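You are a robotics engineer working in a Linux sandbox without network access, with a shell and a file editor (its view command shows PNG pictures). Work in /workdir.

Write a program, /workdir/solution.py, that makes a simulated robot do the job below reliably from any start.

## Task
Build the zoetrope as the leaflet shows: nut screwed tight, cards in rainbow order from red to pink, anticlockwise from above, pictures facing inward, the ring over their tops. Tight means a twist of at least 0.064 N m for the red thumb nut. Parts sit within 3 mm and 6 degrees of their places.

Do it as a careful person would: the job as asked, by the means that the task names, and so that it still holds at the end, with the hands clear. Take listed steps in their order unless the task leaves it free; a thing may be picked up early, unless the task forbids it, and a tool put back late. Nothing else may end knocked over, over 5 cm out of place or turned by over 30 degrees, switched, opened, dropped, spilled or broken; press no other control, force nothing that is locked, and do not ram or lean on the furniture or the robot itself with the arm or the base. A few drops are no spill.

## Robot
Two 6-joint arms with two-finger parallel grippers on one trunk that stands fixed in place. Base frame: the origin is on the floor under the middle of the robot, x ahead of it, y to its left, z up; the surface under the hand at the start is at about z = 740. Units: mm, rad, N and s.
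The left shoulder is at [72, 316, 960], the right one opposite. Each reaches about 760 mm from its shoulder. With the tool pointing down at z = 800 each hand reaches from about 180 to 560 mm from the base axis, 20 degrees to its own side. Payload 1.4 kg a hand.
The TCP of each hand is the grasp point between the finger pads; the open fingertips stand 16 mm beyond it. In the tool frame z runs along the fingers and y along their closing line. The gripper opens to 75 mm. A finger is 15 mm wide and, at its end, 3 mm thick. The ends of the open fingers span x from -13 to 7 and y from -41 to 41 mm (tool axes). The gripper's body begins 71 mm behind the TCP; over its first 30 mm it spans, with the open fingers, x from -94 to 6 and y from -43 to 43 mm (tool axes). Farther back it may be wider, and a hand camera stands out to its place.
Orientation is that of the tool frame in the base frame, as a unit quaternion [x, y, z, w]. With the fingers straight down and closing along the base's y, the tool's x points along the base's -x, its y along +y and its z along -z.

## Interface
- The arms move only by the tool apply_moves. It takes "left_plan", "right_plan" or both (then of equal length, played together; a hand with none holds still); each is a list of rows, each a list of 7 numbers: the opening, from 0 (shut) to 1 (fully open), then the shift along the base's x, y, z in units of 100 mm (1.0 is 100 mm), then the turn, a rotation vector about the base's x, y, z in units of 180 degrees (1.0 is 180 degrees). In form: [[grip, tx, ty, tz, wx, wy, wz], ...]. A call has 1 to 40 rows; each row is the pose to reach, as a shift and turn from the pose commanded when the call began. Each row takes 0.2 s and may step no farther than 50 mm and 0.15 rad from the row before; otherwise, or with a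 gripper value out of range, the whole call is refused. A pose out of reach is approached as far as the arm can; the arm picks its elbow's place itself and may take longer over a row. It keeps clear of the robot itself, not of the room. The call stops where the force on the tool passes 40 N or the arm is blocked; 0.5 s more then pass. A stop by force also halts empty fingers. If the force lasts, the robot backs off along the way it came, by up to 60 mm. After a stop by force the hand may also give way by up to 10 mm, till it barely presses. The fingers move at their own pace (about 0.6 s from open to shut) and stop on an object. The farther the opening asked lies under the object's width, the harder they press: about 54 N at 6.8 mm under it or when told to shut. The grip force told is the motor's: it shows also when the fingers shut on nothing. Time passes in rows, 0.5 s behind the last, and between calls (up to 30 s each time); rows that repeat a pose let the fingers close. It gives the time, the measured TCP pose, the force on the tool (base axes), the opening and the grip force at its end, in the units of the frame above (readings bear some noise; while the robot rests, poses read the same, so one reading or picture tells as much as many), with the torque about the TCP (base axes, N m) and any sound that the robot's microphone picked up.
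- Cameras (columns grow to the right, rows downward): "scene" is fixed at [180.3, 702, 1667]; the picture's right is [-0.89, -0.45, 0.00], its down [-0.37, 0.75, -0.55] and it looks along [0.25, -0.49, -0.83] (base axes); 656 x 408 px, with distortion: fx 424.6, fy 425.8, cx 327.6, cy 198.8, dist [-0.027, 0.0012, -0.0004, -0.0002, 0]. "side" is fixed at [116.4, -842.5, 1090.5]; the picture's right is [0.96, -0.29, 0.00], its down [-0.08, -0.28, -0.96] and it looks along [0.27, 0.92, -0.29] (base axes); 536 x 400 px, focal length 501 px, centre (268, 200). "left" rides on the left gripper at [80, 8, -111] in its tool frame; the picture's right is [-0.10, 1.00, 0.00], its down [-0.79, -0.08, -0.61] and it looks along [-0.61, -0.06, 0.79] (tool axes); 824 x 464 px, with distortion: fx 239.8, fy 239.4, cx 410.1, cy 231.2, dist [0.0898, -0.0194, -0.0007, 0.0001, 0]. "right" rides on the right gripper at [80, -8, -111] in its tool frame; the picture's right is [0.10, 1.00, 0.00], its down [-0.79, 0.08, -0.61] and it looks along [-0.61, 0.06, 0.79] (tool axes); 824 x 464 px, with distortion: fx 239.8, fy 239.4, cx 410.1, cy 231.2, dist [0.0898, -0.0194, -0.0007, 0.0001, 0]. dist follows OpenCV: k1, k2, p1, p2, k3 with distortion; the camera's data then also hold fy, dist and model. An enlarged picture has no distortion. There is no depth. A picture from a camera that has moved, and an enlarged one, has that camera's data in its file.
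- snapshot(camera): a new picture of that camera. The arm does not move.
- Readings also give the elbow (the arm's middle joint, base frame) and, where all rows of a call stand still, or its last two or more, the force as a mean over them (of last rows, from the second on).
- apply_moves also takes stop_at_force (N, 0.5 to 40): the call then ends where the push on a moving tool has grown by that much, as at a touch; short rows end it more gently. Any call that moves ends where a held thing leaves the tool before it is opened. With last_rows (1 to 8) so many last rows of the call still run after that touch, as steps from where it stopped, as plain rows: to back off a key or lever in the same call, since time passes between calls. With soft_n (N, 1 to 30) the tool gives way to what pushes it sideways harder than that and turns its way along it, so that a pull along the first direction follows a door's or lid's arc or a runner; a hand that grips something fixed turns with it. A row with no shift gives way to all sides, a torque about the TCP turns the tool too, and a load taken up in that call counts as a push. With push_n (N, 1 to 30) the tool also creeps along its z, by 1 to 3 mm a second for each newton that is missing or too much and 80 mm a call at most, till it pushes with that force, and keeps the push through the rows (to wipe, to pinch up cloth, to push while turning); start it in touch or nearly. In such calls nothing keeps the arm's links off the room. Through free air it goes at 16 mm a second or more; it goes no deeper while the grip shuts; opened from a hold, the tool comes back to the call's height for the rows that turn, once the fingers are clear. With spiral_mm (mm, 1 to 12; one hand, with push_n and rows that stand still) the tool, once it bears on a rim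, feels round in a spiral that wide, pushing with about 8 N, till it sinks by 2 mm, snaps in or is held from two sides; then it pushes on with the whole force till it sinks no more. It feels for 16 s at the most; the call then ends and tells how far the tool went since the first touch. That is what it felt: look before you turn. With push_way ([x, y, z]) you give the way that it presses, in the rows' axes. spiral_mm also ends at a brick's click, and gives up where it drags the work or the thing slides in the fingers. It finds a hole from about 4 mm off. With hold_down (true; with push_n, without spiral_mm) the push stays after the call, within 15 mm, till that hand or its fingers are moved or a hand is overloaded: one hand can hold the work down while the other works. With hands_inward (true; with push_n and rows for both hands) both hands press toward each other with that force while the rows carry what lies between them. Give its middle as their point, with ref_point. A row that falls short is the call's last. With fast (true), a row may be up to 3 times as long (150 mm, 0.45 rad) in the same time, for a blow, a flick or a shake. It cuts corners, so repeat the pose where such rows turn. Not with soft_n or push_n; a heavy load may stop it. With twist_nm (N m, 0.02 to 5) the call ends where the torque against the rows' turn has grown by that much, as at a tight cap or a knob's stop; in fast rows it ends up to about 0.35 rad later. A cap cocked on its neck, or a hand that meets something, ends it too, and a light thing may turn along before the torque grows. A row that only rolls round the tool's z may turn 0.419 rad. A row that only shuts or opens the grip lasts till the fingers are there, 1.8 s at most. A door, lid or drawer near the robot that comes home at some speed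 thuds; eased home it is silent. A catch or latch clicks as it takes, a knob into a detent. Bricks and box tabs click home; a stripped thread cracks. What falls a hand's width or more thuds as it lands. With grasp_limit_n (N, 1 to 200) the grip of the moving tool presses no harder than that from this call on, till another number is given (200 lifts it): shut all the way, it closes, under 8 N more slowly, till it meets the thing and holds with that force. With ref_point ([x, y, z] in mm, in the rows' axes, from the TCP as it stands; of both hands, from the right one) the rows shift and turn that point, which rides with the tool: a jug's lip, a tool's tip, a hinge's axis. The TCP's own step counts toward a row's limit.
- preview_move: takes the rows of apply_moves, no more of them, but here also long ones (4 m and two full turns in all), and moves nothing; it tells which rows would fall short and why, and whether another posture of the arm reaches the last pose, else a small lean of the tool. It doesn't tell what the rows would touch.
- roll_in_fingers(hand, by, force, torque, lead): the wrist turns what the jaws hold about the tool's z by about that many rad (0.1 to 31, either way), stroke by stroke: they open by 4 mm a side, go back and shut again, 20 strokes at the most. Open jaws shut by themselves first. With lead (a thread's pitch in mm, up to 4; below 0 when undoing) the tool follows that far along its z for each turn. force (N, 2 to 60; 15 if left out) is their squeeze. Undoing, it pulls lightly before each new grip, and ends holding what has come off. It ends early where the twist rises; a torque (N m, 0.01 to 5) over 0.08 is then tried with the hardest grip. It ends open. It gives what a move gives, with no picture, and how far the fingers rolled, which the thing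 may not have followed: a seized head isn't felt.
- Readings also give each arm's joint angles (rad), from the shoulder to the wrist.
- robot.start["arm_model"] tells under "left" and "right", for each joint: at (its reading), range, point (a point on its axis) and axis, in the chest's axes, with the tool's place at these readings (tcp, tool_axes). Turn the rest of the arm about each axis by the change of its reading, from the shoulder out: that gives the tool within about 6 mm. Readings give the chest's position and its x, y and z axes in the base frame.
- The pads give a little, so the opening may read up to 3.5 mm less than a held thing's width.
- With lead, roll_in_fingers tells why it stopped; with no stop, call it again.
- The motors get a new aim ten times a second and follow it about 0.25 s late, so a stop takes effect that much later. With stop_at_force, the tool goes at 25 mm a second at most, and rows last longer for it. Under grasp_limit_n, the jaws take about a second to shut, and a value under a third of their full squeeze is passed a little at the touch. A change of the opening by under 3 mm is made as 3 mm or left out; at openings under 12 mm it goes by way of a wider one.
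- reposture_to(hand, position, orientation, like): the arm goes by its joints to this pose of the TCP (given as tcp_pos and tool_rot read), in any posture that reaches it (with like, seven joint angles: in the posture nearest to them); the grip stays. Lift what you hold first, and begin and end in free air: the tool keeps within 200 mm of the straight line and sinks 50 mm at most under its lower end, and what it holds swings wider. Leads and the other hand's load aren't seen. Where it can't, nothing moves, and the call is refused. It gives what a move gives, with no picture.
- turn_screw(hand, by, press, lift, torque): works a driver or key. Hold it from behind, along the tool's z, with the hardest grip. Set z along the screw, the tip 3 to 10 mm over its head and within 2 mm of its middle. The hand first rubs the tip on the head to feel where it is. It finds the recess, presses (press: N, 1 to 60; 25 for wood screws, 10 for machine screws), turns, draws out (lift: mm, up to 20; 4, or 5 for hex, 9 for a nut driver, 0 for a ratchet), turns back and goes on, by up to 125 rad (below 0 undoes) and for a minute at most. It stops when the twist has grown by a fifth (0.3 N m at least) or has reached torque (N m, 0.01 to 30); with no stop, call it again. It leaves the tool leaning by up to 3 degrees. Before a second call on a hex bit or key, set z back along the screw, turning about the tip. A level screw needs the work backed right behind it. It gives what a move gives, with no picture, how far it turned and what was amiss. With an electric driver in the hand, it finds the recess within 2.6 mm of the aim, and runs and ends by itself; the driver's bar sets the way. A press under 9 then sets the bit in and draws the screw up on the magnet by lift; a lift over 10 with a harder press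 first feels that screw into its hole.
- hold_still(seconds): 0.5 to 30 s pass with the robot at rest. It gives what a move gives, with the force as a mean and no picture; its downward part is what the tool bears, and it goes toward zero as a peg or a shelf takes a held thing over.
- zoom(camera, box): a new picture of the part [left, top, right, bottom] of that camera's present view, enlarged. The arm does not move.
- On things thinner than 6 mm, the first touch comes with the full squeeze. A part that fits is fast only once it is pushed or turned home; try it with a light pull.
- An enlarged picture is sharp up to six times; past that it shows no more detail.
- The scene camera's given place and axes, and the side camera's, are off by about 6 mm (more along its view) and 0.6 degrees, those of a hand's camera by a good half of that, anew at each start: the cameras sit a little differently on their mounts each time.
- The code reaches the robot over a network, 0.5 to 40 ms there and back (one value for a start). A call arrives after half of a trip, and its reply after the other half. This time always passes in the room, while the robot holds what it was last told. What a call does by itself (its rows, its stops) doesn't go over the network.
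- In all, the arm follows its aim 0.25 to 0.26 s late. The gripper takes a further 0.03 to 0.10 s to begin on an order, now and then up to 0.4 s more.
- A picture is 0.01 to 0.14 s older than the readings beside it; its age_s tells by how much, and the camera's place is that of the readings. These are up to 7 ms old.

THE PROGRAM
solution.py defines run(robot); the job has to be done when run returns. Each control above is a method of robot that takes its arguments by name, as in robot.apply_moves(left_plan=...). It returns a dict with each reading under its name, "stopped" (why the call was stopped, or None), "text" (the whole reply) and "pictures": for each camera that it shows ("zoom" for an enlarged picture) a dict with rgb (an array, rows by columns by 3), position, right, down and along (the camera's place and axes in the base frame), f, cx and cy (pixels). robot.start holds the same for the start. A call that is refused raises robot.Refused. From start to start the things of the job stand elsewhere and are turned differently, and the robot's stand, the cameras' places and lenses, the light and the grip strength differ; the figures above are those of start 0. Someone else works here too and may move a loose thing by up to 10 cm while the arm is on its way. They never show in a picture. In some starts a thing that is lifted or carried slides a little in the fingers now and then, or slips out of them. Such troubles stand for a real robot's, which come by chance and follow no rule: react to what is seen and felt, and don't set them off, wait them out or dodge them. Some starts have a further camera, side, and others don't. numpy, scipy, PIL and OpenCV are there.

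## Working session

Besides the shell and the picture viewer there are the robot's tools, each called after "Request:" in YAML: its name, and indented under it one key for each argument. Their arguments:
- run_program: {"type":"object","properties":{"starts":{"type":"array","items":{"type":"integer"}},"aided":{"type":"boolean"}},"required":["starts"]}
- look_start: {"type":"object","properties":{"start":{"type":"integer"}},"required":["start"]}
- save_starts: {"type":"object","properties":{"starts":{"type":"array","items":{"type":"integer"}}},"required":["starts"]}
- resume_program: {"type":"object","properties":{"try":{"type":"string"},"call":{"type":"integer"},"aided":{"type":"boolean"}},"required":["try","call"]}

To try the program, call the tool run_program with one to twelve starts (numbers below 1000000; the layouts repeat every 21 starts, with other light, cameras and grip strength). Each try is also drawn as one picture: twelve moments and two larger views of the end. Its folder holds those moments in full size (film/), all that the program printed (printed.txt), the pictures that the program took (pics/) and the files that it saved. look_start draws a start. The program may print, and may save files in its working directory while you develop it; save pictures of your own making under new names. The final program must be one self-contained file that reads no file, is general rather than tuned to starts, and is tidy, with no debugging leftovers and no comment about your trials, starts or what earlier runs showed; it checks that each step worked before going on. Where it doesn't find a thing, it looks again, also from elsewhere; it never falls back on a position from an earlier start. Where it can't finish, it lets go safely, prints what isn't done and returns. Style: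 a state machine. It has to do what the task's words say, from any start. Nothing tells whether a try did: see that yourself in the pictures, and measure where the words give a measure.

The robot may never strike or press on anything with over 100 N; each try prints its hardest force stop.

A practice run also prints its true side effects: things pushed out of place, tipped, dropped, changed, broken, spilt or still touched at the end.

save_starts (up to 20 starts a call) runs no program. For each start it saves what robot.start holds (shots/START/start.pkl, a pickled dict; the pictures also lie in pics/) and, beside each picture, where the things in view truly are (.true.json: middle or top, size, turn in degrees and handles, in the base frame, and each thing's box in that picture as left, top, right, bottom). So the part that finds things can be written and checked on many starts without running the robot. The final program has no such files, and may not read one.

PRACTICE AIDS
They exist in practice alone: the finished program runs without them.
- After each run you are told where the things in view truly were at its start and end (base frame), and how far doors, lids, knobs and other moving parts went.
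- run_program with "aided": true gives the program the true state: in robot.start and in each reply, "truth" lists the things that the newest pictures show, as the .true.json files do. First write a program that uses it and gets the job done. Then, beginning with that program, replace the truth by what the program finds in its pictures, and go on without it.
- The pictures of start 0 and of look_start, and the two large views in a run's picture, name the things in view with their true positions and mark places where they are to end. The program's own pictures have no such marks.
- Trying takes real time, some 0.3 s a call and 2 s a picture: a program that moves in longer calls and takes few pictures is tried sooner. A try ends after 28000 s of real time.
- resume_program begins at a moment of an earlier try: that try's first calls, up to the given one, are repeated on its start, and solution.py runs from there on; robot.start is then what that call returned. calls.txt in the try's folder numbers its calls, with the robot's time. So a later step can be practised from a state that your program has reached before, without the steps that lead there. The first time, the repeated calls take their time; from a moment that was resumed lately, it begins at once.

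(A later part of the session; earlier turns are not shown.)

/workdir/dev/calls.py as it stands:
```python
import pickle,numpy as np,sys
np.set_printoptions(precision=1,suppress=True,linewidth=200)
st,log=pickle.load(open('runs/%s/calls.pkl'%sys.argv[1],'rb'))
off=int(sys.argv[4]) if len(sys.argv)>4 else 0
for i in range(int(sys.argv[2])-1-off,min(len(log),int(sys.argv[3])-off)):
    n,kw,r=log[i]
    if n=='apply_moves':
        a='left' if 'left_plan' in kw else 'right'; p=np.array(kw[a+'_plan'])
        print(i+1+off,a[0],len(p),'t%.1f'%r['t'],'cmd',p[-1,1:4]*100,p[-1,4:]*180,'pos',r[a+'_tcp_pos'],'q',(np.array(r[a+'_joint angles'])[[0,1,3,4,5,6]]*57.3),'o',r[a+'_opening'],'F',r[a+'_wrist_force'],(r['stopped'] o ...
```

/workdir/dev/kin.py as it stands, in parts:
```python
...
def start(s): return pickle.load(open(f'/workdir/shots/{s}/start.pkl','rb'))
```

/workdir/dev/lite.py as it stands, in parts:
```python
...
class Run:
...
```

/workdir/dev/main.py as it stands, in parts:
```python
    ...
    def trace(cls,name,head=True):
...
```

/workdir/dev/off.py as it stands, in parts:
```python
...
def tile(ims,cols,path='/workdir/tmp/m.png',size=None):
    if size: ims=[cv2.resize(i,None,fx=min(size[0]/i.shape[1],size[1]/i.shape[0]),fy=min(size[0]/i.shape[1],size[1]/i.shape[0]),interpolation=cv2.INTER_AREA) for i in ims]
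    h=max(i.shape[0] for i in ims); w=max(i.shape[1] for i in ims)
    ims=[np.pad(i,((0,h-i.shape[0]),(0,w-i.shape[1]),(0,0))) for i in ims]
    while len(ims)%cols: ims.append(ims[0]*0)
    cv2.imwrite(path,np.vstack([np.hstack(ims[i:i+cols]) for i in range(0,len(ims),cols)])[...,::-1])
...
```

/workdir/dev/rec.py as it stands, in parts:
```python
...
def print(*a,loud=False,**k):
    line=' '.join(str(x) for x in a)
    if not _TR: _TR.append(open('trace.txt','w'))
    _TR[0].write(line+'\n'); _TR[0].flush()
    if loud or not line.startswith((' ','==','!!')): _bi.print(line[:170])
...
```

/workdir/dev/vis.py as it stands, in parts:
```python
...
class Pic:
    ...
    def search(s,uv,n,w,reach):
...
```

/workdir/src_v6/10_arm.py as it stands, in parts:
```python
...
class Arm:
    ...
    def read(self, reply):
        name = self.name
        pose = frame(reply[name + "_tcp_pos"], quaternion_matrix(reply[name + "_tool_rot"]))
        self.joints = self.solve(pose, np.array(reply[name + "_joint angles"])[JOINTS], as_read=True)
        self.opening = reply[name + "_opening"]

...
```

View /workdir/runs/044_start53/film.png

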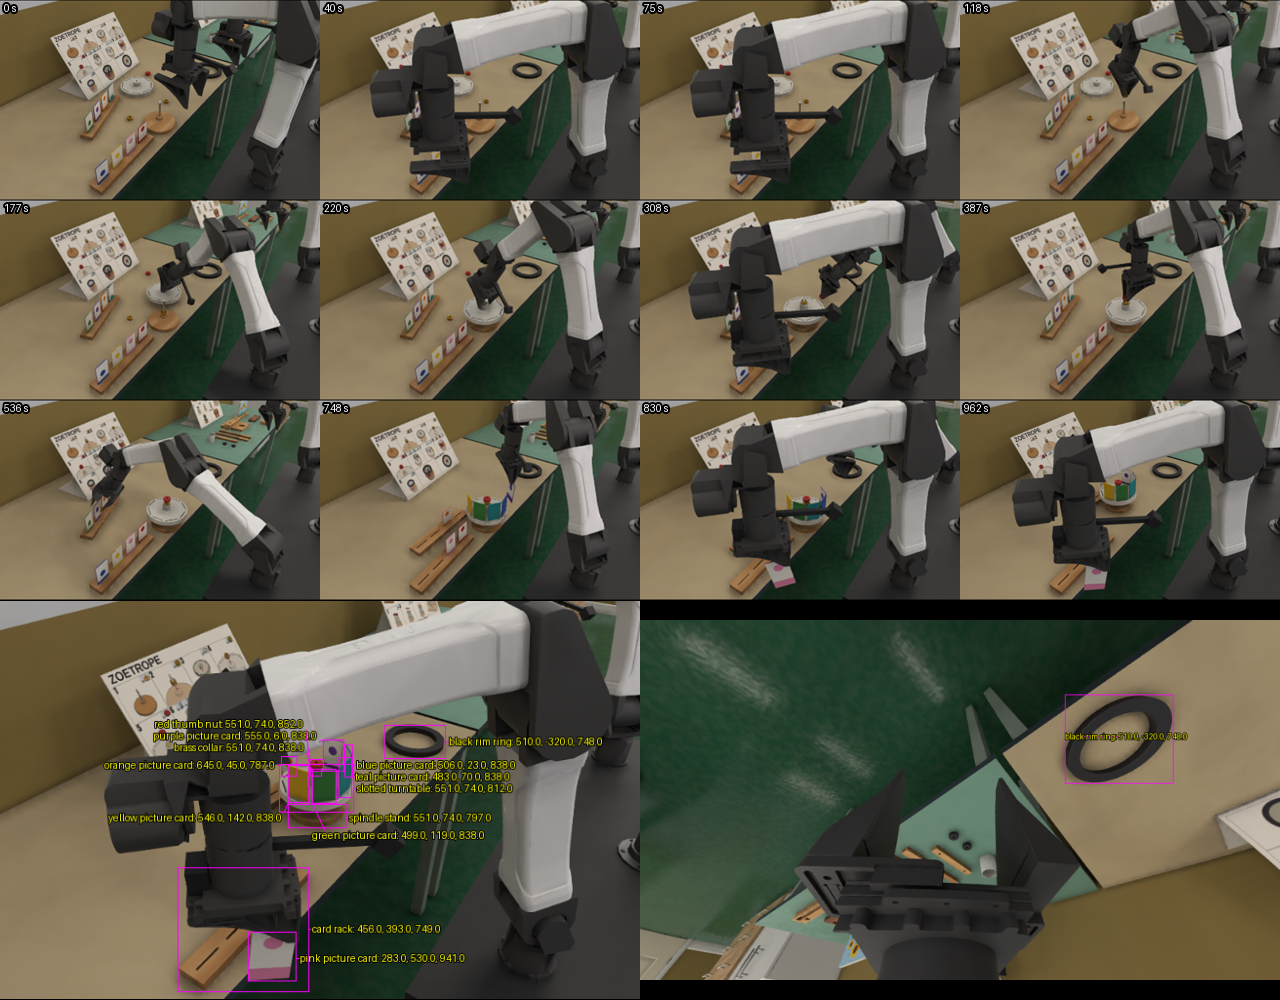

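```bash
cd /workdir && echo 555 > runs/044_start53/n0; cat tmp/v.py; ls runs/044_start53/pics | tail -70 | tr '\n' ' '; python3 dev/calls.py 044_start53 38 52 | cut -c1-220
```

```text
import sys; sys.path.insert(0,'/workdir/dev')
from off import *
d=sys.argv[1]; arms,pics,log=load('runs/'+d)
ns=[int(x) for x in sys.argv[2].split(',')]
ims=[]
for n in ns:
    import off; im=np.clip((pics[n].image if n in pics else cv2.imread(off.FILES[n])[...,::-1])*1.3,0,255).astype(np.uint8).copy(); cv2.putText(im,str(n),(5,25),0,0.9,(255,255,0),2); ims.append(im)
tile(ims,int(sys.argv[3]),size=(int(sys.argv[4]),int(sys.argv[4])))
607_left.json 607_left.png 609_zoom.json 609_zoom.png 617_zoom.json 617_zoom.png 623_right.json 623_right.png 624_zoom.json 624_zoom.png 626_right.json 626_right.png 627_zoom.json 627_zoom.png 630_left.json 630_left.png 632_zoom.json 632_zoom.png 642_zoom.json 642_zoom.png 643_zoom.json 643_zoom.png 646_zoom.json 646_zoom.png 647_zoom.json 647_zoom.png 650_zoom.json 650_zoom.png 655_zoom.json 655_zoom.png 656_zoom.json 656_zoom.png 663_right.json 663_right.png 664_zoom.json 664_zoom.png 665_zoom.json 665_zoom.png 666_zoom.json 666_zoom.png 667_zoom.json 667_zoom.png 669_right.json 669_right.png 670_zoom.json 670_zoom.png 671_zoom.json 671_zoom.png 672_zoom.json 672_zoom.png 677_left.json 677_left.png 681_zoom.json 681_zoom.png 693_zoom.json 693_zoom.png 700_left.json 700_left.png 38 l 6 t860.8 cmd [-7.7 24.1 -8.5] [-0.6  4.8  0.7] pos [455.4, 82.0, 906.4] q [28.8 40.  66.2 63.8 99.8 41.2] o 1.9 F [2.2, -1.4, 0.2] 
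39 l 2 t861.7 cmd [ -2.2   0.7 -10. ] [-0.3  0.7 -0.3] pos [452.5, 83.1, 896.8] q [28.6 40.2 68.2 62.3 99.  40.8] o 1.9 F [-6.8, 3.5, -1.6] 
42 l 5 t863.5 cmd [-0.1  0.  -7.7] [ 0.  0. -0.] pos [451.0, 83.1, 889.2] q [28.7 40.  70.1 60.5 98.9 40.9] o 1.9 F [2.3, -2.2, 0.9] 
43 l 14 t866.8 cmd [ 6.5  1.6 -7. ] [-1.6  9.4 -2.1] pos [458.9, 84.9, 883.3] q [26.1 50.7 53.3 73.2 93.2 37.2] o 1.9 F [-4.4, 2.5, 1.1] 
45 l 7 t868.9 cmd [ 0.3 -0.1 24. ] [0. 0. 0.] pos [463.0, 79.3, 902.7] q [26.  52.7 45.3 78.9 91.7 37. ] o 2.2 F [-5.3, 2.3, -7.7] 
46 l 5 t870.4 cmd [ -3.4 -26.5   3.2] [ 1.8 -7.6  0.4] pos [454.8, 51.4, 904.9] q [30.9 47.9 52.9 71.7 96.3 41.7] o 2.2 F [2.6, -1.2, -7.8] 
47 l 4 t871.8 cmd [0. 0. 0.] [0. 0. 0.] pos [454.8, 51.4, 905.0] q [30.9 47.9 52.9 71.7 96.3 41.7] o 2.2 F [3.1, -0.9, -7.4] 
48 l 4 t873.1 cmd [0. 0. 0.] [0. 0. 0.] pos [454.8, 51.4, 905.0] q [30.9 47.9 52.9 71.7 96.3 41.7] o 2.2 F [2.1, -1.1, -7.0] 
51 l 1 t874.1 cmd [0. 0. 0.] [0. 0. 0.] pos [454.8, 51.4, 905.1] q [30.9 47.9 52.9 71.7 96.3 41.7] o 2.2 F [2.5, -1.2, -6.9] 
52 l 24 t879.5 cmd [-186.   450.1   82.2] [-6.6 10.8 35.8] pos [275.7, 507.1, 988.7] q [-44.6  16.4  83.9  80.6  89.3   2.5] o 2.2 F [3.7, 2.8, -5.8] 
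```

```bash
cd /workdir && python3 tmp/v.py 044_start53 4,12,26,36,41,44,49,50,56,57,63,65 3 560
```

```text
Traceback (most recent call last):
  File "/workdir/tmp/v.py", line 3, in <module>
    d=sys.argv[1]; arms,pics,log=load('runs/'+d)
                                 ~~~~^^^^^^^^^^^
  File "/workdir/dev/off.py", line 18, in load
    else: arms={n:Arm(r,n) for n in('left','right')}; n0=0
                  ~~~^^^^^
  File "/workdir/src/10_arm.py", line 94, in __init__
    self.lens = Picture(robot.start["pictures"][name])
                        ~~~~~~~~~~~~~~~~~~~~~~~^^^^^^
KeyError: 'left'
```

View /workdir/tmp/m.png

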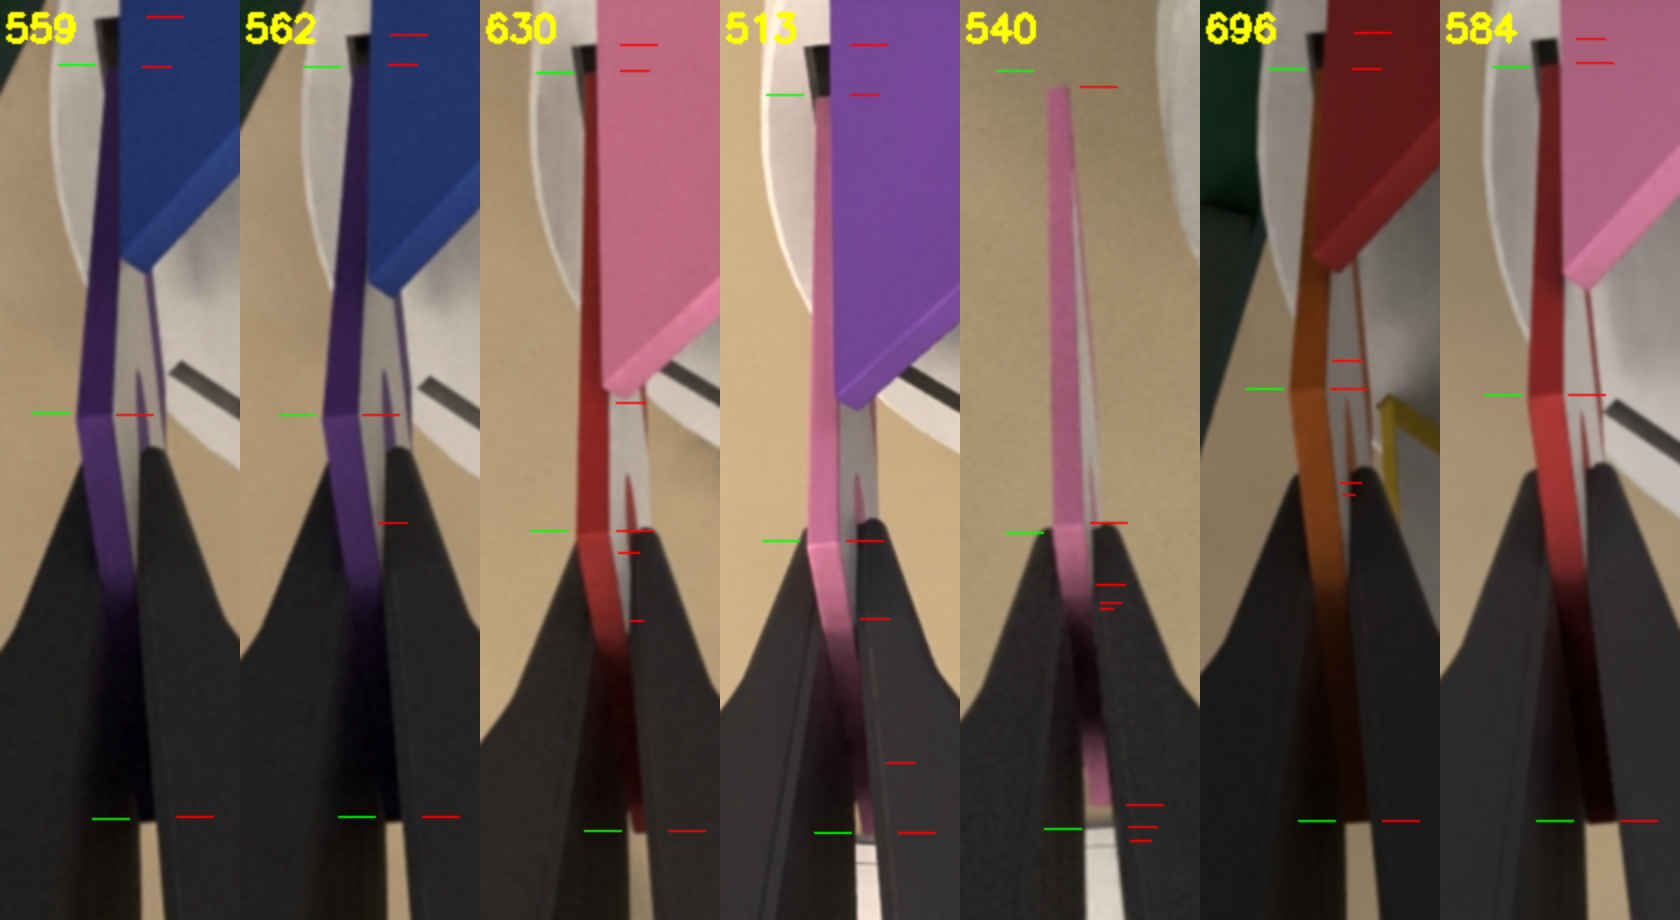

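```bash
cd /workdir && cat > tmp/v.py <<'EOF'
import sys; sys.path.insert(0,'/workdir/dev')
from lite import *
R=Run(sys.argv[1]); ims=[]
for n in [int(x) for x in sys.argv[2].split(',')]:
    im=np.clip(cv2.imread(R.files[n])[...,::-1]*1.3,0,255).astype(np.uint8).copy(); cv2.putText(im,str(n),(5,25),0,0.9,(255,255,0),2); ims.append(im)
tile(ims,int(sys.argv[3]),size=(int(sys.argv[4]),int(sys.argv[4])))
EOF
python3 tmp/v.py 044_start53 559,567,581,591,596,599,604,605,611,612,618,620 3 560
```

```text
(no output)
```

View /workdir/tmp/m.png

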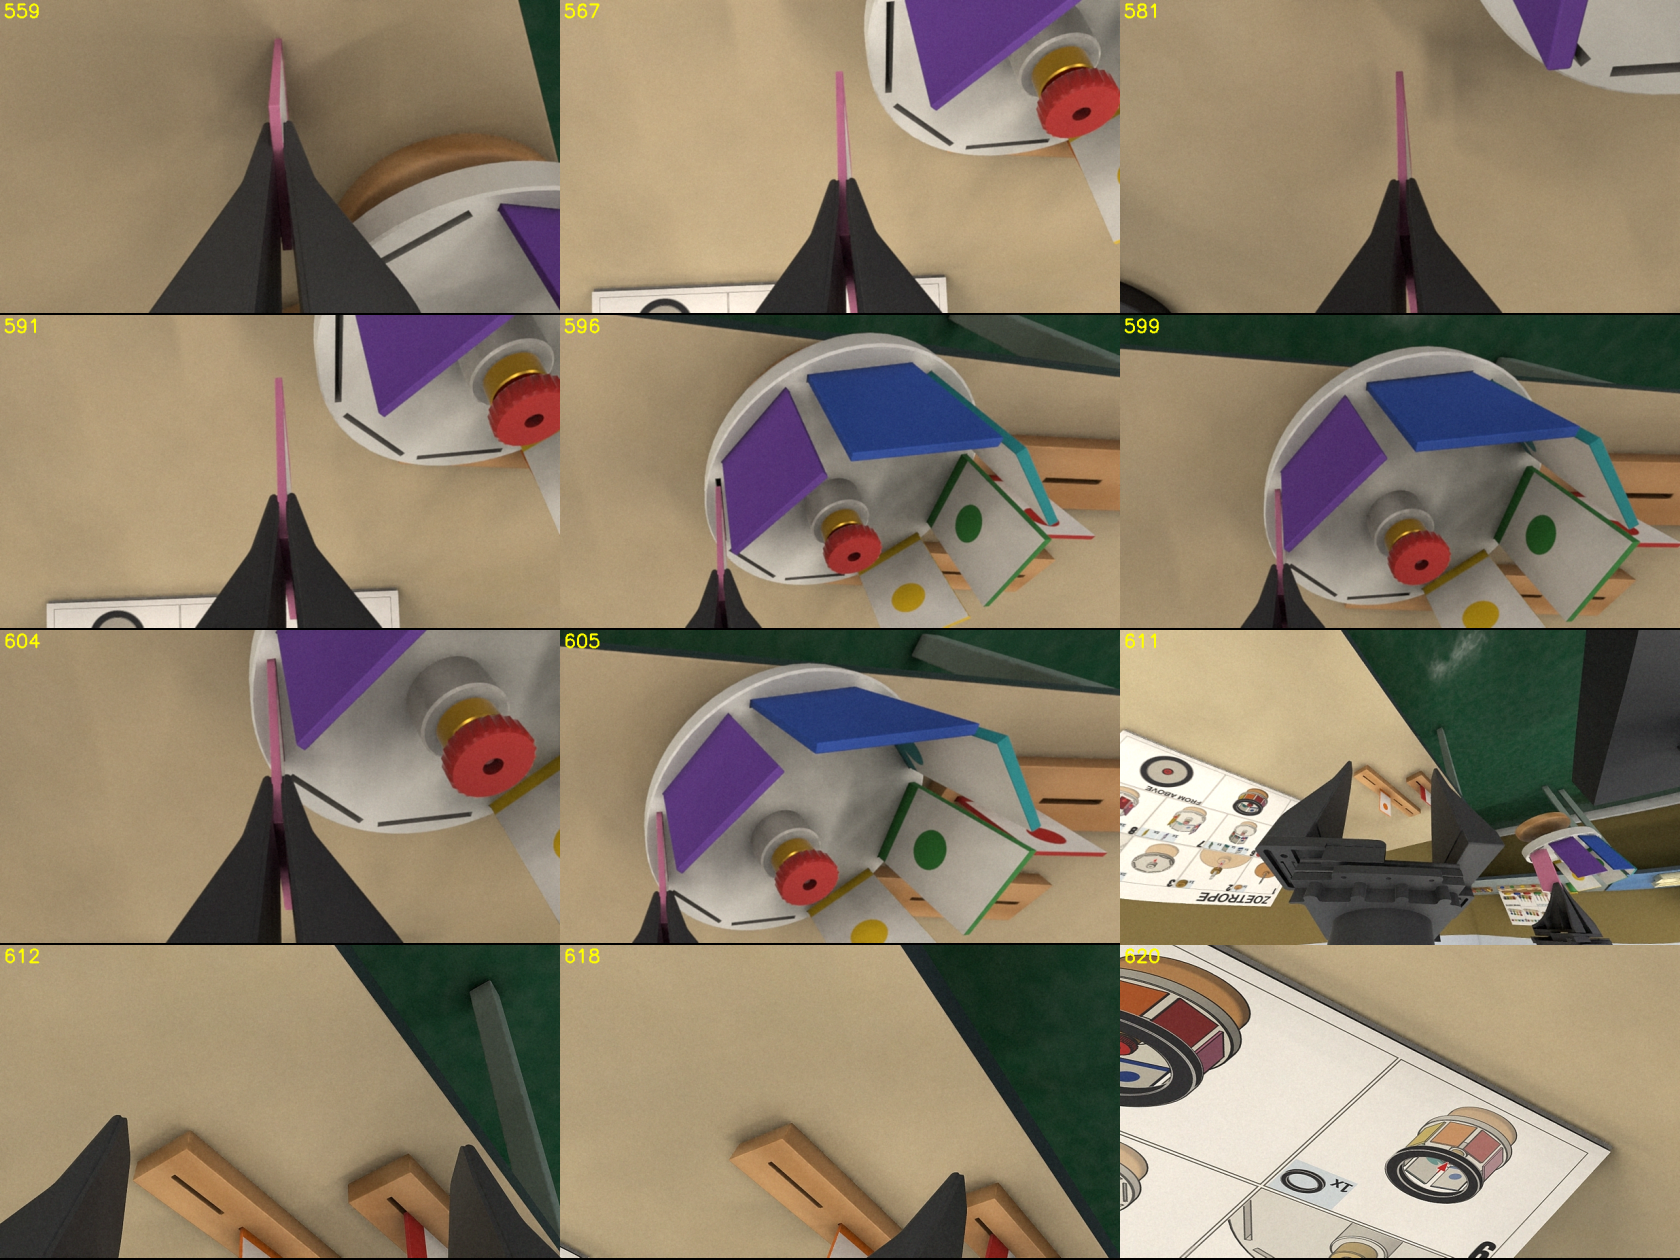

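```bash
cd /workdir && python3 - <<'EOF'
import re,glob,numpy as np
rows=[]
for f in sorted(glob.glob('runs/0[34]*_start*/trace.txt')):
    t=open(f).read()
    for m in re.finditer(r'\[(\d+)\] card_corners -> \[([^\]]*)\] lag \[([^\]]*)\]\n  \[\d+\] enter_slot -> (\w+)',t):
        c=np.array(m[2].split(),float); l=np.array(m[3].split(),float)
        prev=re.findall(r'fit slots share \S+ at \[(.*?)\] yaw (\S+)',t[:m.start()])[-2:]
        dz=float(prev[1][0].split()[2])-float(prev[0][0].split()[2]); dy=float(prev[1][1])-float(prev[0][1])
        rows.append((m[4]=='True',c[2],c[5],c[1],l[2],dz,dy))
        if m[4]=='False' or max(c[2],c[5])>-7:
            nxt=re.search(r'look_at_load \w+ step (\[.*?\] \[.*?\])',t[m.end():m.end()+300])
            print(f[5:16],m[1],m[4],'z',c[2],c[5],'y',c[1],'lag',l,'turntable dz %.1f dyaw %.1f'%(dz,dy),nxt[1] if nxt else '')
r=np.array(rows); ok=r[r[:,0]>0]; print(len(r),len(ok)); print(np.percentile(ok[:,1:],[0,5,50,95,100],axis=0).round(1))
EOF
```

```text
040_start0/ 608 False z -2.33 -2.67 y -1.37 lag [-2.65  5.63  6.6 ] turntable dz 0.0 dyaw -17.0 [ 1.36 -0.19  0.5 ] [ 0.74  1.93 -0.27]
041_start23 415 False z -3.0 -3.34 y -1.36 lag [-9.37 -4.32  4.5 ] turntable dz -1.1 dyaw 3.6 [ 0.18 -0.1  -0.11] [ 0.24 -0.78  0.01]
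041_start23 441 False z -8.64 -8.16 y -14.13 lag [-14.94  -0.55   0.68] turntable dz -0.8 dyaw -0.1 [ 0.14 -0.08 -0.16] [ 0.16 -0.14  0.01]
041_start23 458 False z -10.12 -9.54 y -11.92 lag [-15.28  -0.58  -0.25] turntable dz -0.3 dyaw 5.4 [ 0.16 -0.12 -0.2 ] [ 0.23 -0.14  0.01]
041_start23 469 False z -10.04 -9.48 y -12.82 lag [-15.07  -0.67   0.39] turntable dz 0.4 dyaw 4.4 [-0.03 -0.15 -0.01] [ 0.26 -0.13  0.01]
041_start23 483 False z -9.63 -9.39 y -14.05 lag [-15.54  -0.84   0.36] turntable dz -0.0 dyaw 3.6 [ 0.19 -0.18 -0.24] [ 0.28 -0.2   0.01]
041_start23 494 False z -10.84 -10.56 y -14.69 lag [-14.58  -1.55  -0.64] turntable dz 0.2 dyaw 1.1 
041_start23 522 False z -9.31 -8.79 y -15.22 lag [-15.05  -1.43   0.37] turntable dz -0.4 dyaw 1.3 [ 0.16 -0.18 -0.2 ] [ 0.29 -0.14  0.01]
041_start23 539 False z -9.64 -9.06 y -16.18 lag [-15.24  -1.39   0.69] turntable dz 0.2 dyaw 1.9 [ 0.16 -0.19 -0.19] [ 0.3  -0.14  0.01]
041_start23 556 False z -9.32 -8.85 y -15.39 lag [-14.55  -1.21   0.07] turntable dz -0.8 dyaw -0.2 [ 0.14 -0.19 -0.18] [ 0.26 -0.11  0.01]
041_start23 576 False z -8.84 -8.34 y -15.89 lag [-14.28  -0.9    0.92] turntable dz -0.4 dyaw 0.1 [ 0.15 -0.19 -0.19] [ 0.27 -0.11  0.01]
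041_start23 587 False z -9.6 -9.02 y -13.16 lag [-13.93  -1.84   0.37] turntable dz -0.1 dyaw 3.2 [ 0.13 -0.18 -0.18] [ 0.29 -0.11  0.01]
041_start23 601 False z -9.7 -9.13 y -12.54 lag [-14.28  -1.97   0.4 ] turntable dz -0.1 dyaw 4.3 [ 0.06 -0.2  -0.06] [ 0.29 -0.    0.01]
041_start23 626 False z -8.97 -8.5 y -16.1 lag [-14.55  -2.02   0.58] turntable dz -0.6 dyaw -0.1 [ 0.13 -0.19 -0.15] [ 0.26 -0.12  0.01]
041_start23 640 False z -10.42 -9.87 y -16.26 lag [-15.17  -1.6   -0.17] turntable dz 0.0 dyaw 1.5 [ 0.15 -0.2  -0.18] [ 0.31 -0.13  0.01]
041_start23 654 False z -9.75 -9.28 y -15.27 lag [-1.475e+01 -2.040e+00  1.000e-02] turntable dz -0.4 dyaw -0.3 [ 0.13 -0.19 -0.13] [ 0.26 -0.11  0.01]
041_start23 671 False z -9.21 -8.58 y -15.04 lag [-14.04  -2.61   0.47] turntable dz -0.6 dyaw -0.1 [ 0.14 -0.22 -0.13] [ 0.29 -0.09  0.01]
041_start23 697 False z -9.95 -9.29 y -15.67 lag [-14.22  -1.89   0.15] turntable dz -0.1 dyaw 0.4 [ 0.   -0.16  0.06] [0.25 0.01 0.  ]
041_start23 708 False z -9.94 -9.39 y -15.63 lag [-14.23  -2.3    0.13] turntable dz -0.1 dyaw 1.2 [ 0.05 -0.14 -0.03] [ 0.21 -0.02  0.01]
041_start23 721 False z -9.23 -8.81 y -15.03 lag [-13.82  -2.84   1.05] turntable dz 0.2 dyaw 0.2 [ 0.04 -0.15 -0.03] [ 0.25 -0.15  0.01]
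041_start23 738 False z -8.55 -7.9 y -15.62 lag [-13.62  -2.55   1.11] turntable dz -0.5 dyaw -0.2 [ 0.05 -0.15 -0.05] [ 0.22 -0.15  0.01]
041_start23 752 False z -9.35 -8.82 y -15.09 lag [-13.92  -2.65   0.26] turntable dz -0.6 dyaw -0.1 [ 0.08 -0.15 -0.07] [ 0.24 -0.14  0.01]
041_start23 772 False z -9.04 -8.46 y -16.01 lag [-14.44  -2.76   0.74] turntable dz -0.4 dyaw -0.1 [ 0.02 -0.17  0.01] [ 0.24 -0.1   0.01]
041_start23 795 False z -8.32 -7.82 y -16.46 lag [-14.36  -3.69   1.48] turntable dz -0.3 dyaw 0.0 [ 0.07 -0.15 -0.05] [ 0.22 -0.12  0.01]
041_start23 812 False z -9.21 -8.55 y -16.17 lag [-14.61  -3.01   0.47] turntable dz -0.6 dyaw 0.1 [ 0.03 -0.15 -0.01] [ 0.21 -0.06  0.01]
041_start23 828 False z -10.5 -10.04 y -15.18 lag [-1.406e+01 -3.360e+00  1.000e-02] turntable dz 0.5 dyaw 1.4 [ 0.   -0.19  0.01] [ 0.28 -0.18  0.01]
041_start23 854 False z -9.94 -9.35 y -15.78 lag [-13.69  -3.36   0.08] turntable dz -0.2 dyaw 0.0 [ 0.07 -0.18 -0.05] [ 0.25 -0.12  0.01]
041_start23 865 False z -10.27 -9.7 y -14.02 lag [-13.77  -3.33  -0.41] turntable dz -0.3 dyaw 3.5 [ 0.   -0.12  0.01] [ 0.22 -0.15  0.01]
041_start23 885 False z -9.49 -8.73 y -16.82 lag [-14.17  -3.     0.32] turntable dz -0.5 dyaw 0.0 [ 0.06 -0.13 -0.03] [ 0.2  -0.11  0.01]
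041_start23 896 False z -10.09 -9.5 y -15.53 lag [-13.91  -3.64  -0.04] turntable dz -0.1 dyaw -0.2 [ 0.05 -0.1  -0.02] [ 0.16 -0.05  0.01]
041_start23 922 False z -9.24 -8.78 y -16.37 lag [-14.53  -3.42   0.55] turntable dz -0.3 dyaw -0.2 [-0.03 -0.11  0.07] [ 0.17 -0.01  0.01]
041_start23 935 False z -9.65 -9.17 y -15.64 lag [-13.65  -3.77   0.18] turntable dz -0.3 dyaw 0.0 [ 0.03 -0.1   0.04] [ 0.17 -0.1   0.01]
041_start23 946 False z -10.39 -9.9 y -14.99 lag [-14.77  -3.48  -0.34] turntable dz -0.0 dyaw 3.2 [-0.05 -0.07  0.09] [ 0.16 -0.17  0.01]
041_start23 960 False z -9.63 -8.93 y -15.19 lag [-14.55  -3.98   0.19] turntable dz -0.3 dyaw 3.6 [-0.06 -0.06  0.02] [ 0.15 -0.24  0.01]
041_start23 980 False z -9.64 -8.86 y -16.16 lag [-14.47  -4.21   0.17] turntable dz -0.3 dyaw -0.2 [-0.02 -0.06 -0.02] [ 0.11 -0.23  0.01]
041_start23 1006 False z -10.19 -9.58 y -17.6 lag [-14.64  -3.55  -0.35] turntable dz -0.3 dyaw 0.1 [ 0.09 -0.06 -0.07] [ 0.11 -0.08  0.01]
041_start23 1026 False z -10.67 -9.85 y -17.28 lag [-15.14  -3.32  -0.35] turntable dz 0.1 dyaw -0.2 [-0.02 -0.06  0.03] [ 0.11 -0.11  0.01]
041_start23 1054 False z -9.75 -8.94 y -17.22 lag [-14.16  -4.36  -0.02] turntable dz -0.5 dyaw 0.0 [ 0.   -0.06 -0.04] [ 0.11 -0.22  0.01]
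041_start23 1068 False z -11.29 -10.51 y -16.92 lag [-15.01  -3.7   -1.4 ] turntable dz -0.3 dyaw -0.2 [ 0.01 -0.06 -0.04] [ 0.11 -0.17  0.01]
041_start23 1094 False z -10.45 -9.82 y -18.13 lag [-14.79  -3.82  -0.53] turntable dz -0.2 dyaw 0.0 [-0.02 -0.06  0.01] [ 0.11 -0.17  0.01]
041_start23 1108 False z -9.6 -9.15 y -14.95 lag [-14.52  -3.88  -0.18] turntable dz -0.7 dyaw 2.5 [-0.02 -0.07  0.01] [ 0.14 -0.17  0.01]
041_start23 1134 False z -10.4 -9.79 y -18.35 lag [-14.75  -3.99  -0.52] turntable dz -0.3 dyaw 0.0 [-0.   -0.07  0.  ] [ 0.11 -0.05  0.01]
041_start23 1157 False z -10.07 -9.27 y -18.01 lag [-15.25  -3.5   -0.09] turntable dz -0.2 dyaw -0.2 [ 0.06 -0.06 -0.06] [ 0.12 -0.06  0.01]
041_start25 375 False z -3.61 -2.29 y -0.74 lag [ 3.35 -0.17  4.42] turntable dz -1.0 dyaw 0.7 [ 0.39  0.2  -0.29] [ 0.03 -0.15 -0.  ]
041_start25 603 False z -2.49 -2.22 y 2.79 lag [ 0.82 -1.21  5.68] turntable dz -1.4 dyaw 4.5 [-0.31 -0.25 -0.34] [-0.05  0.21 -0.14]
041_start32 436 False z -4.23 -3.13 y 1.27 lag [1.69 1.63 3.17] turntable dz -1.3 dyaw -1.0 [-0.03  0.29  0.  ] [-0.03  0.06 -0.18]
041_start38 574 True z -7.29 -6.35 y 0.12 lag [-0.66 -0.02  1.99] turntable dz -0.7 dyaw 2.8 
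042_start59 562 False z -3.96 -3.84 y 0.1 lag [-1.75  0.14  4.79] turntable dz -0.2 dyaw 2.6 [-0.32 -0.2  -0.36] [ 0.3   0.23 -0.36]
044_start53 599 False z -5.85 -5.05 y 0.26 lag [-0.61  0.27  1.07] turntable dz -2.5 dyaw -1.9 [ 0.74  0.59 -0.89] [-1.08 -1.61 -0.03]
132 84
[[-1.210e+01 -1.140e+01 -9.000e-01 -2.000e+00 -1.000e+00 -1.840e+01]
 [-1.150e+01 -1.070e+01 -8.000e-01 -1.300e+00 -7.000e-01 -3.600e+00]
 [-1.010e+01 -9.400e+00 -0.000e+00 -2.000e-01 -1.000e-01 -2.100e+00]
 [-8.300e+00 -7.600e+00  4.000e-01  1.600e+00  5.000e-01  1.990e+01]
 [-7.300e+00 -6.400e+00  1.400e+00  2.000e+00  1.000e+00  3.422e+02]]
```

```bash
cd /workdir && python3 - <<'EOF'
import re,glob,numpy as np
rows=[]
for f in sorted(glob.glob('runs/04[012]_start*/trace.txt')):
    t=open(f).read()
    for m in re.finditer(r'\[(\d+)\] fit look turntable .*? share (\S+) at .*\n((?:   \[\d+\] fit slots share \S+ .*\n)*)',t):
        sl=[float(x) for x in re.findall(r'share (\S+)',m[3])]; rim=float(m[2])
        rows.append((rim,max(sl) if sl else -1))
        if rim<0.55 or (sl and max(sl)<0.7): print(f[5:16],m[1],rim,sl)
    for x in re.findall(r'\n(\w+: .*)',t): print('      ',f[5:16],x[:110]) if 'start23' not in f and '53' not in f else 0
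r=np.array(rows); print(len(r),np.percentile(r[:,0],[0,1,5,25,50]))
EOF
```

```text
040_start0/ 593 1.0 [0.12, 0.12]
040_start0/ 596 1.0 [0.12, 0.25]
040_start0/ 599 1.0 [0.25, 0.12]
040_start0/ 602 1.0 [0.38, 0.0]
040_start0/ 605 0.96 [0.12, 0.25]
040_start0/ 608 0.95 [0.0, 0.0]
       040_start0/ insert_card: the orange card does not sit well in the fingers
       040_start0/ insert_card: the orange card does not sit well in the fingers
       040_start0/ insert_card: the orange card does not sit well in the fingers
       040_start0/ insert_card: the orange card does not sit well in the fingers
       040_start0/ insert_card: the orange card does not sit well in the fingers
       040_start0/ insert_card: the orange card does not sit well in the fingers
       040_start0/ insert_card: the orange card does not sit well in the fingers
       040_start0/ insert_card: the orange card does not sit well in the fingers
040_start11 98 0.02 []
040_start11 101 0.0 []
       040_start11 mount_turntable: the turntable is not where it was
       040_start11 mount_turntable: the turntable is out of reach
       040_start11 recover: the stand is not to be seen
       040_start11 mount_turntable: the turntable is out of reach
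       040_start11 mount_turntable: the turntable is out of reach
       040_start11 mount_turntable: the turntable is out of reach
       040_start11 mount_turntable: the turntable is out of reach
       040_start11 mount_turntable: the turntable is out of reach
040_start17 215 0.1 []
       040_start17 mount_collar: the right arm was stopped: stopped in row 5 (right hand): the held thing left the tool; the comm
       040_start17 mount_turntable: the stand is not where it was
       040_start17 mount_turntable: the stand is not where it was
       040_start17 mount_turntable: the stand is not where it was
       040_start17 mount_turntable: the stand is not where it was
       040_start17 mount_turntable: the stand is not where it was
       040_start17 mount_turntable: the stand is not where it was
       040_start17 mount_turntable: the right arm was stopped: stopped in row 20 (right hand): the held thing left the tool; the 
       040_start17 mount_turntable: the stand is not where it was
040_start3/ 237 0.35 [0.24]
040_start3/ 606 0.94 [0.12, 0.5]
040_start3/ 609 0.88 [0.12, 0.25]
040_start3/ 612 0.83 [0.0, 0.12]
040_start3/ 617 0.7 [0.0, 0.5]
       040_start3/ place_stand: the stand is not where it was
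040_start4/ 537 0.76 [0.0, 0.12]
040_start4/ 540 0.74 [0.0, 0.12]
040_start4/ 543 0.65 [0.12, 0.12]
040_start4/ 548 0.58 [0.12, 0.25]
       040_start4/ lift_ring: the ring is not where it was
       040_start4/ lift_ring: the ring is not where it was
       040_start4/ lift_ring: the ring is not where it was
       040_start4/ lift_ring: the ring is not where it was
040_start7/ 235 0.37 [0.21]
040_start7/ 613 0.91 [0.12, 0.12]
040_start7/ 616 0.9 [0.12, 0.12]
040_start7/ 619 0.74 [0.0, 0.12]
040_start7/ 624 0.68 [0.12, 0.25]
041_start25 241 0.33 [0.34]
041_start25 674 0.76 [0.25, 0.12]
041_start25 677 0.79 [0.0, 0.12]
041_start25 680 0.71 [0.0, 0.25]
041_start25 685 0.59 [0.25, 0.5]
041_start32 686 0.73 [0.25, 0.0]
041_start32 692 0.73 [0.25, 0.0]
041_start32 695 0.73 [0.25, 0.38]
041_start32 698 0.82 [0.12, 0.12]
041_start32 703 0.82 [0.25, 0.5]
       041_start32 fit_ring: the nut is not where it was
       041_start32 fit_ring: the nut is not where it was
       041_start32 fit_ring: the nut is not where it was
       041_start32 fit_ring: the nut is not where it was
       041_start32 fit_ring: the nut is not where it was
       041_start32 fit_ring: the nut is not where it was
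       041_start32 fit_ring: the nut is not where it was
       041_start32 fit_ring: the nut is not where it was
041_start38 202 0.38 [0.61]
041_start38 601 0.68 [0.0, 0.0]
041_start38 604 0.64 [0.25, 0.38]
041_start38 607 0.68 [0.25, 0.38]
041_start38 610 0.67 [0.12, 0.12]
041_start38 615 0.68 [0.5, 0.5]
       041_start38 return_rack: the rack is not back in its place
       041_start38 return_rack: the rack is not back in its place
       041_start38 return_rack: the rack is not back in its place
       041_start38 return_rack: the rack is not back in its place
       041_start38 return_rack: the rack is not back in its place
       041_start38 return_rack: the rack is not back in its place
       041_start38 return_rack: the rack is not back in its place
       041_start38 return_rack: the rack is not back in its place
042_start29 626 0.88 [0.38, 0.25]
042_start29 629 0.67 [0.38, 0.25]
042_start29 632 0.75 [0.38, 0.38]
042_start29 635 0.8 [0.38, 0.0]
042_start29 638 0.75 [0.12, 0.12]
042_start29 641 0.8 [0.38, 0.12]
042_start29 646 0.92 [0.25, 0.44]
042_start44 619 1.0 [0.12, 0.25]
042_start44 622 1.0 [0.12, 0.25]
042_start44 627 1.0 [0.5, 0.25]
       042_start44 mount_collar: the collar is not where it was
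       042_start44 take_card: the left arm was stopped: stopped in row 2 (left hand): the force on the tool passed its limit at 4
042_start59 562 0.48 [0.97]
042_start59 588 0.48 [0.94]
042_start59 593 0.54 [0.94]
042_start59 685 0.65 [0.0, 0.0]
042_start59 688 0.62 [0.0, 0.12]
042_start59 691 0.58 [0.12, 0.12]
042_start59 694 0.6 [0.12, 0.12]
042_start59 697 0.6 [0.12, 0.25]
042_start59 700 0.65 [0.12, 0.12]
042_start59 703 0.58 [0.0, 0.25]
042_start59 708 0.6 [0.0, 0.25]
       042_start59 fit_ring: the right arm cannot reach along its way
1117 [0.   0.56 0.65 0.78 0.93]
```

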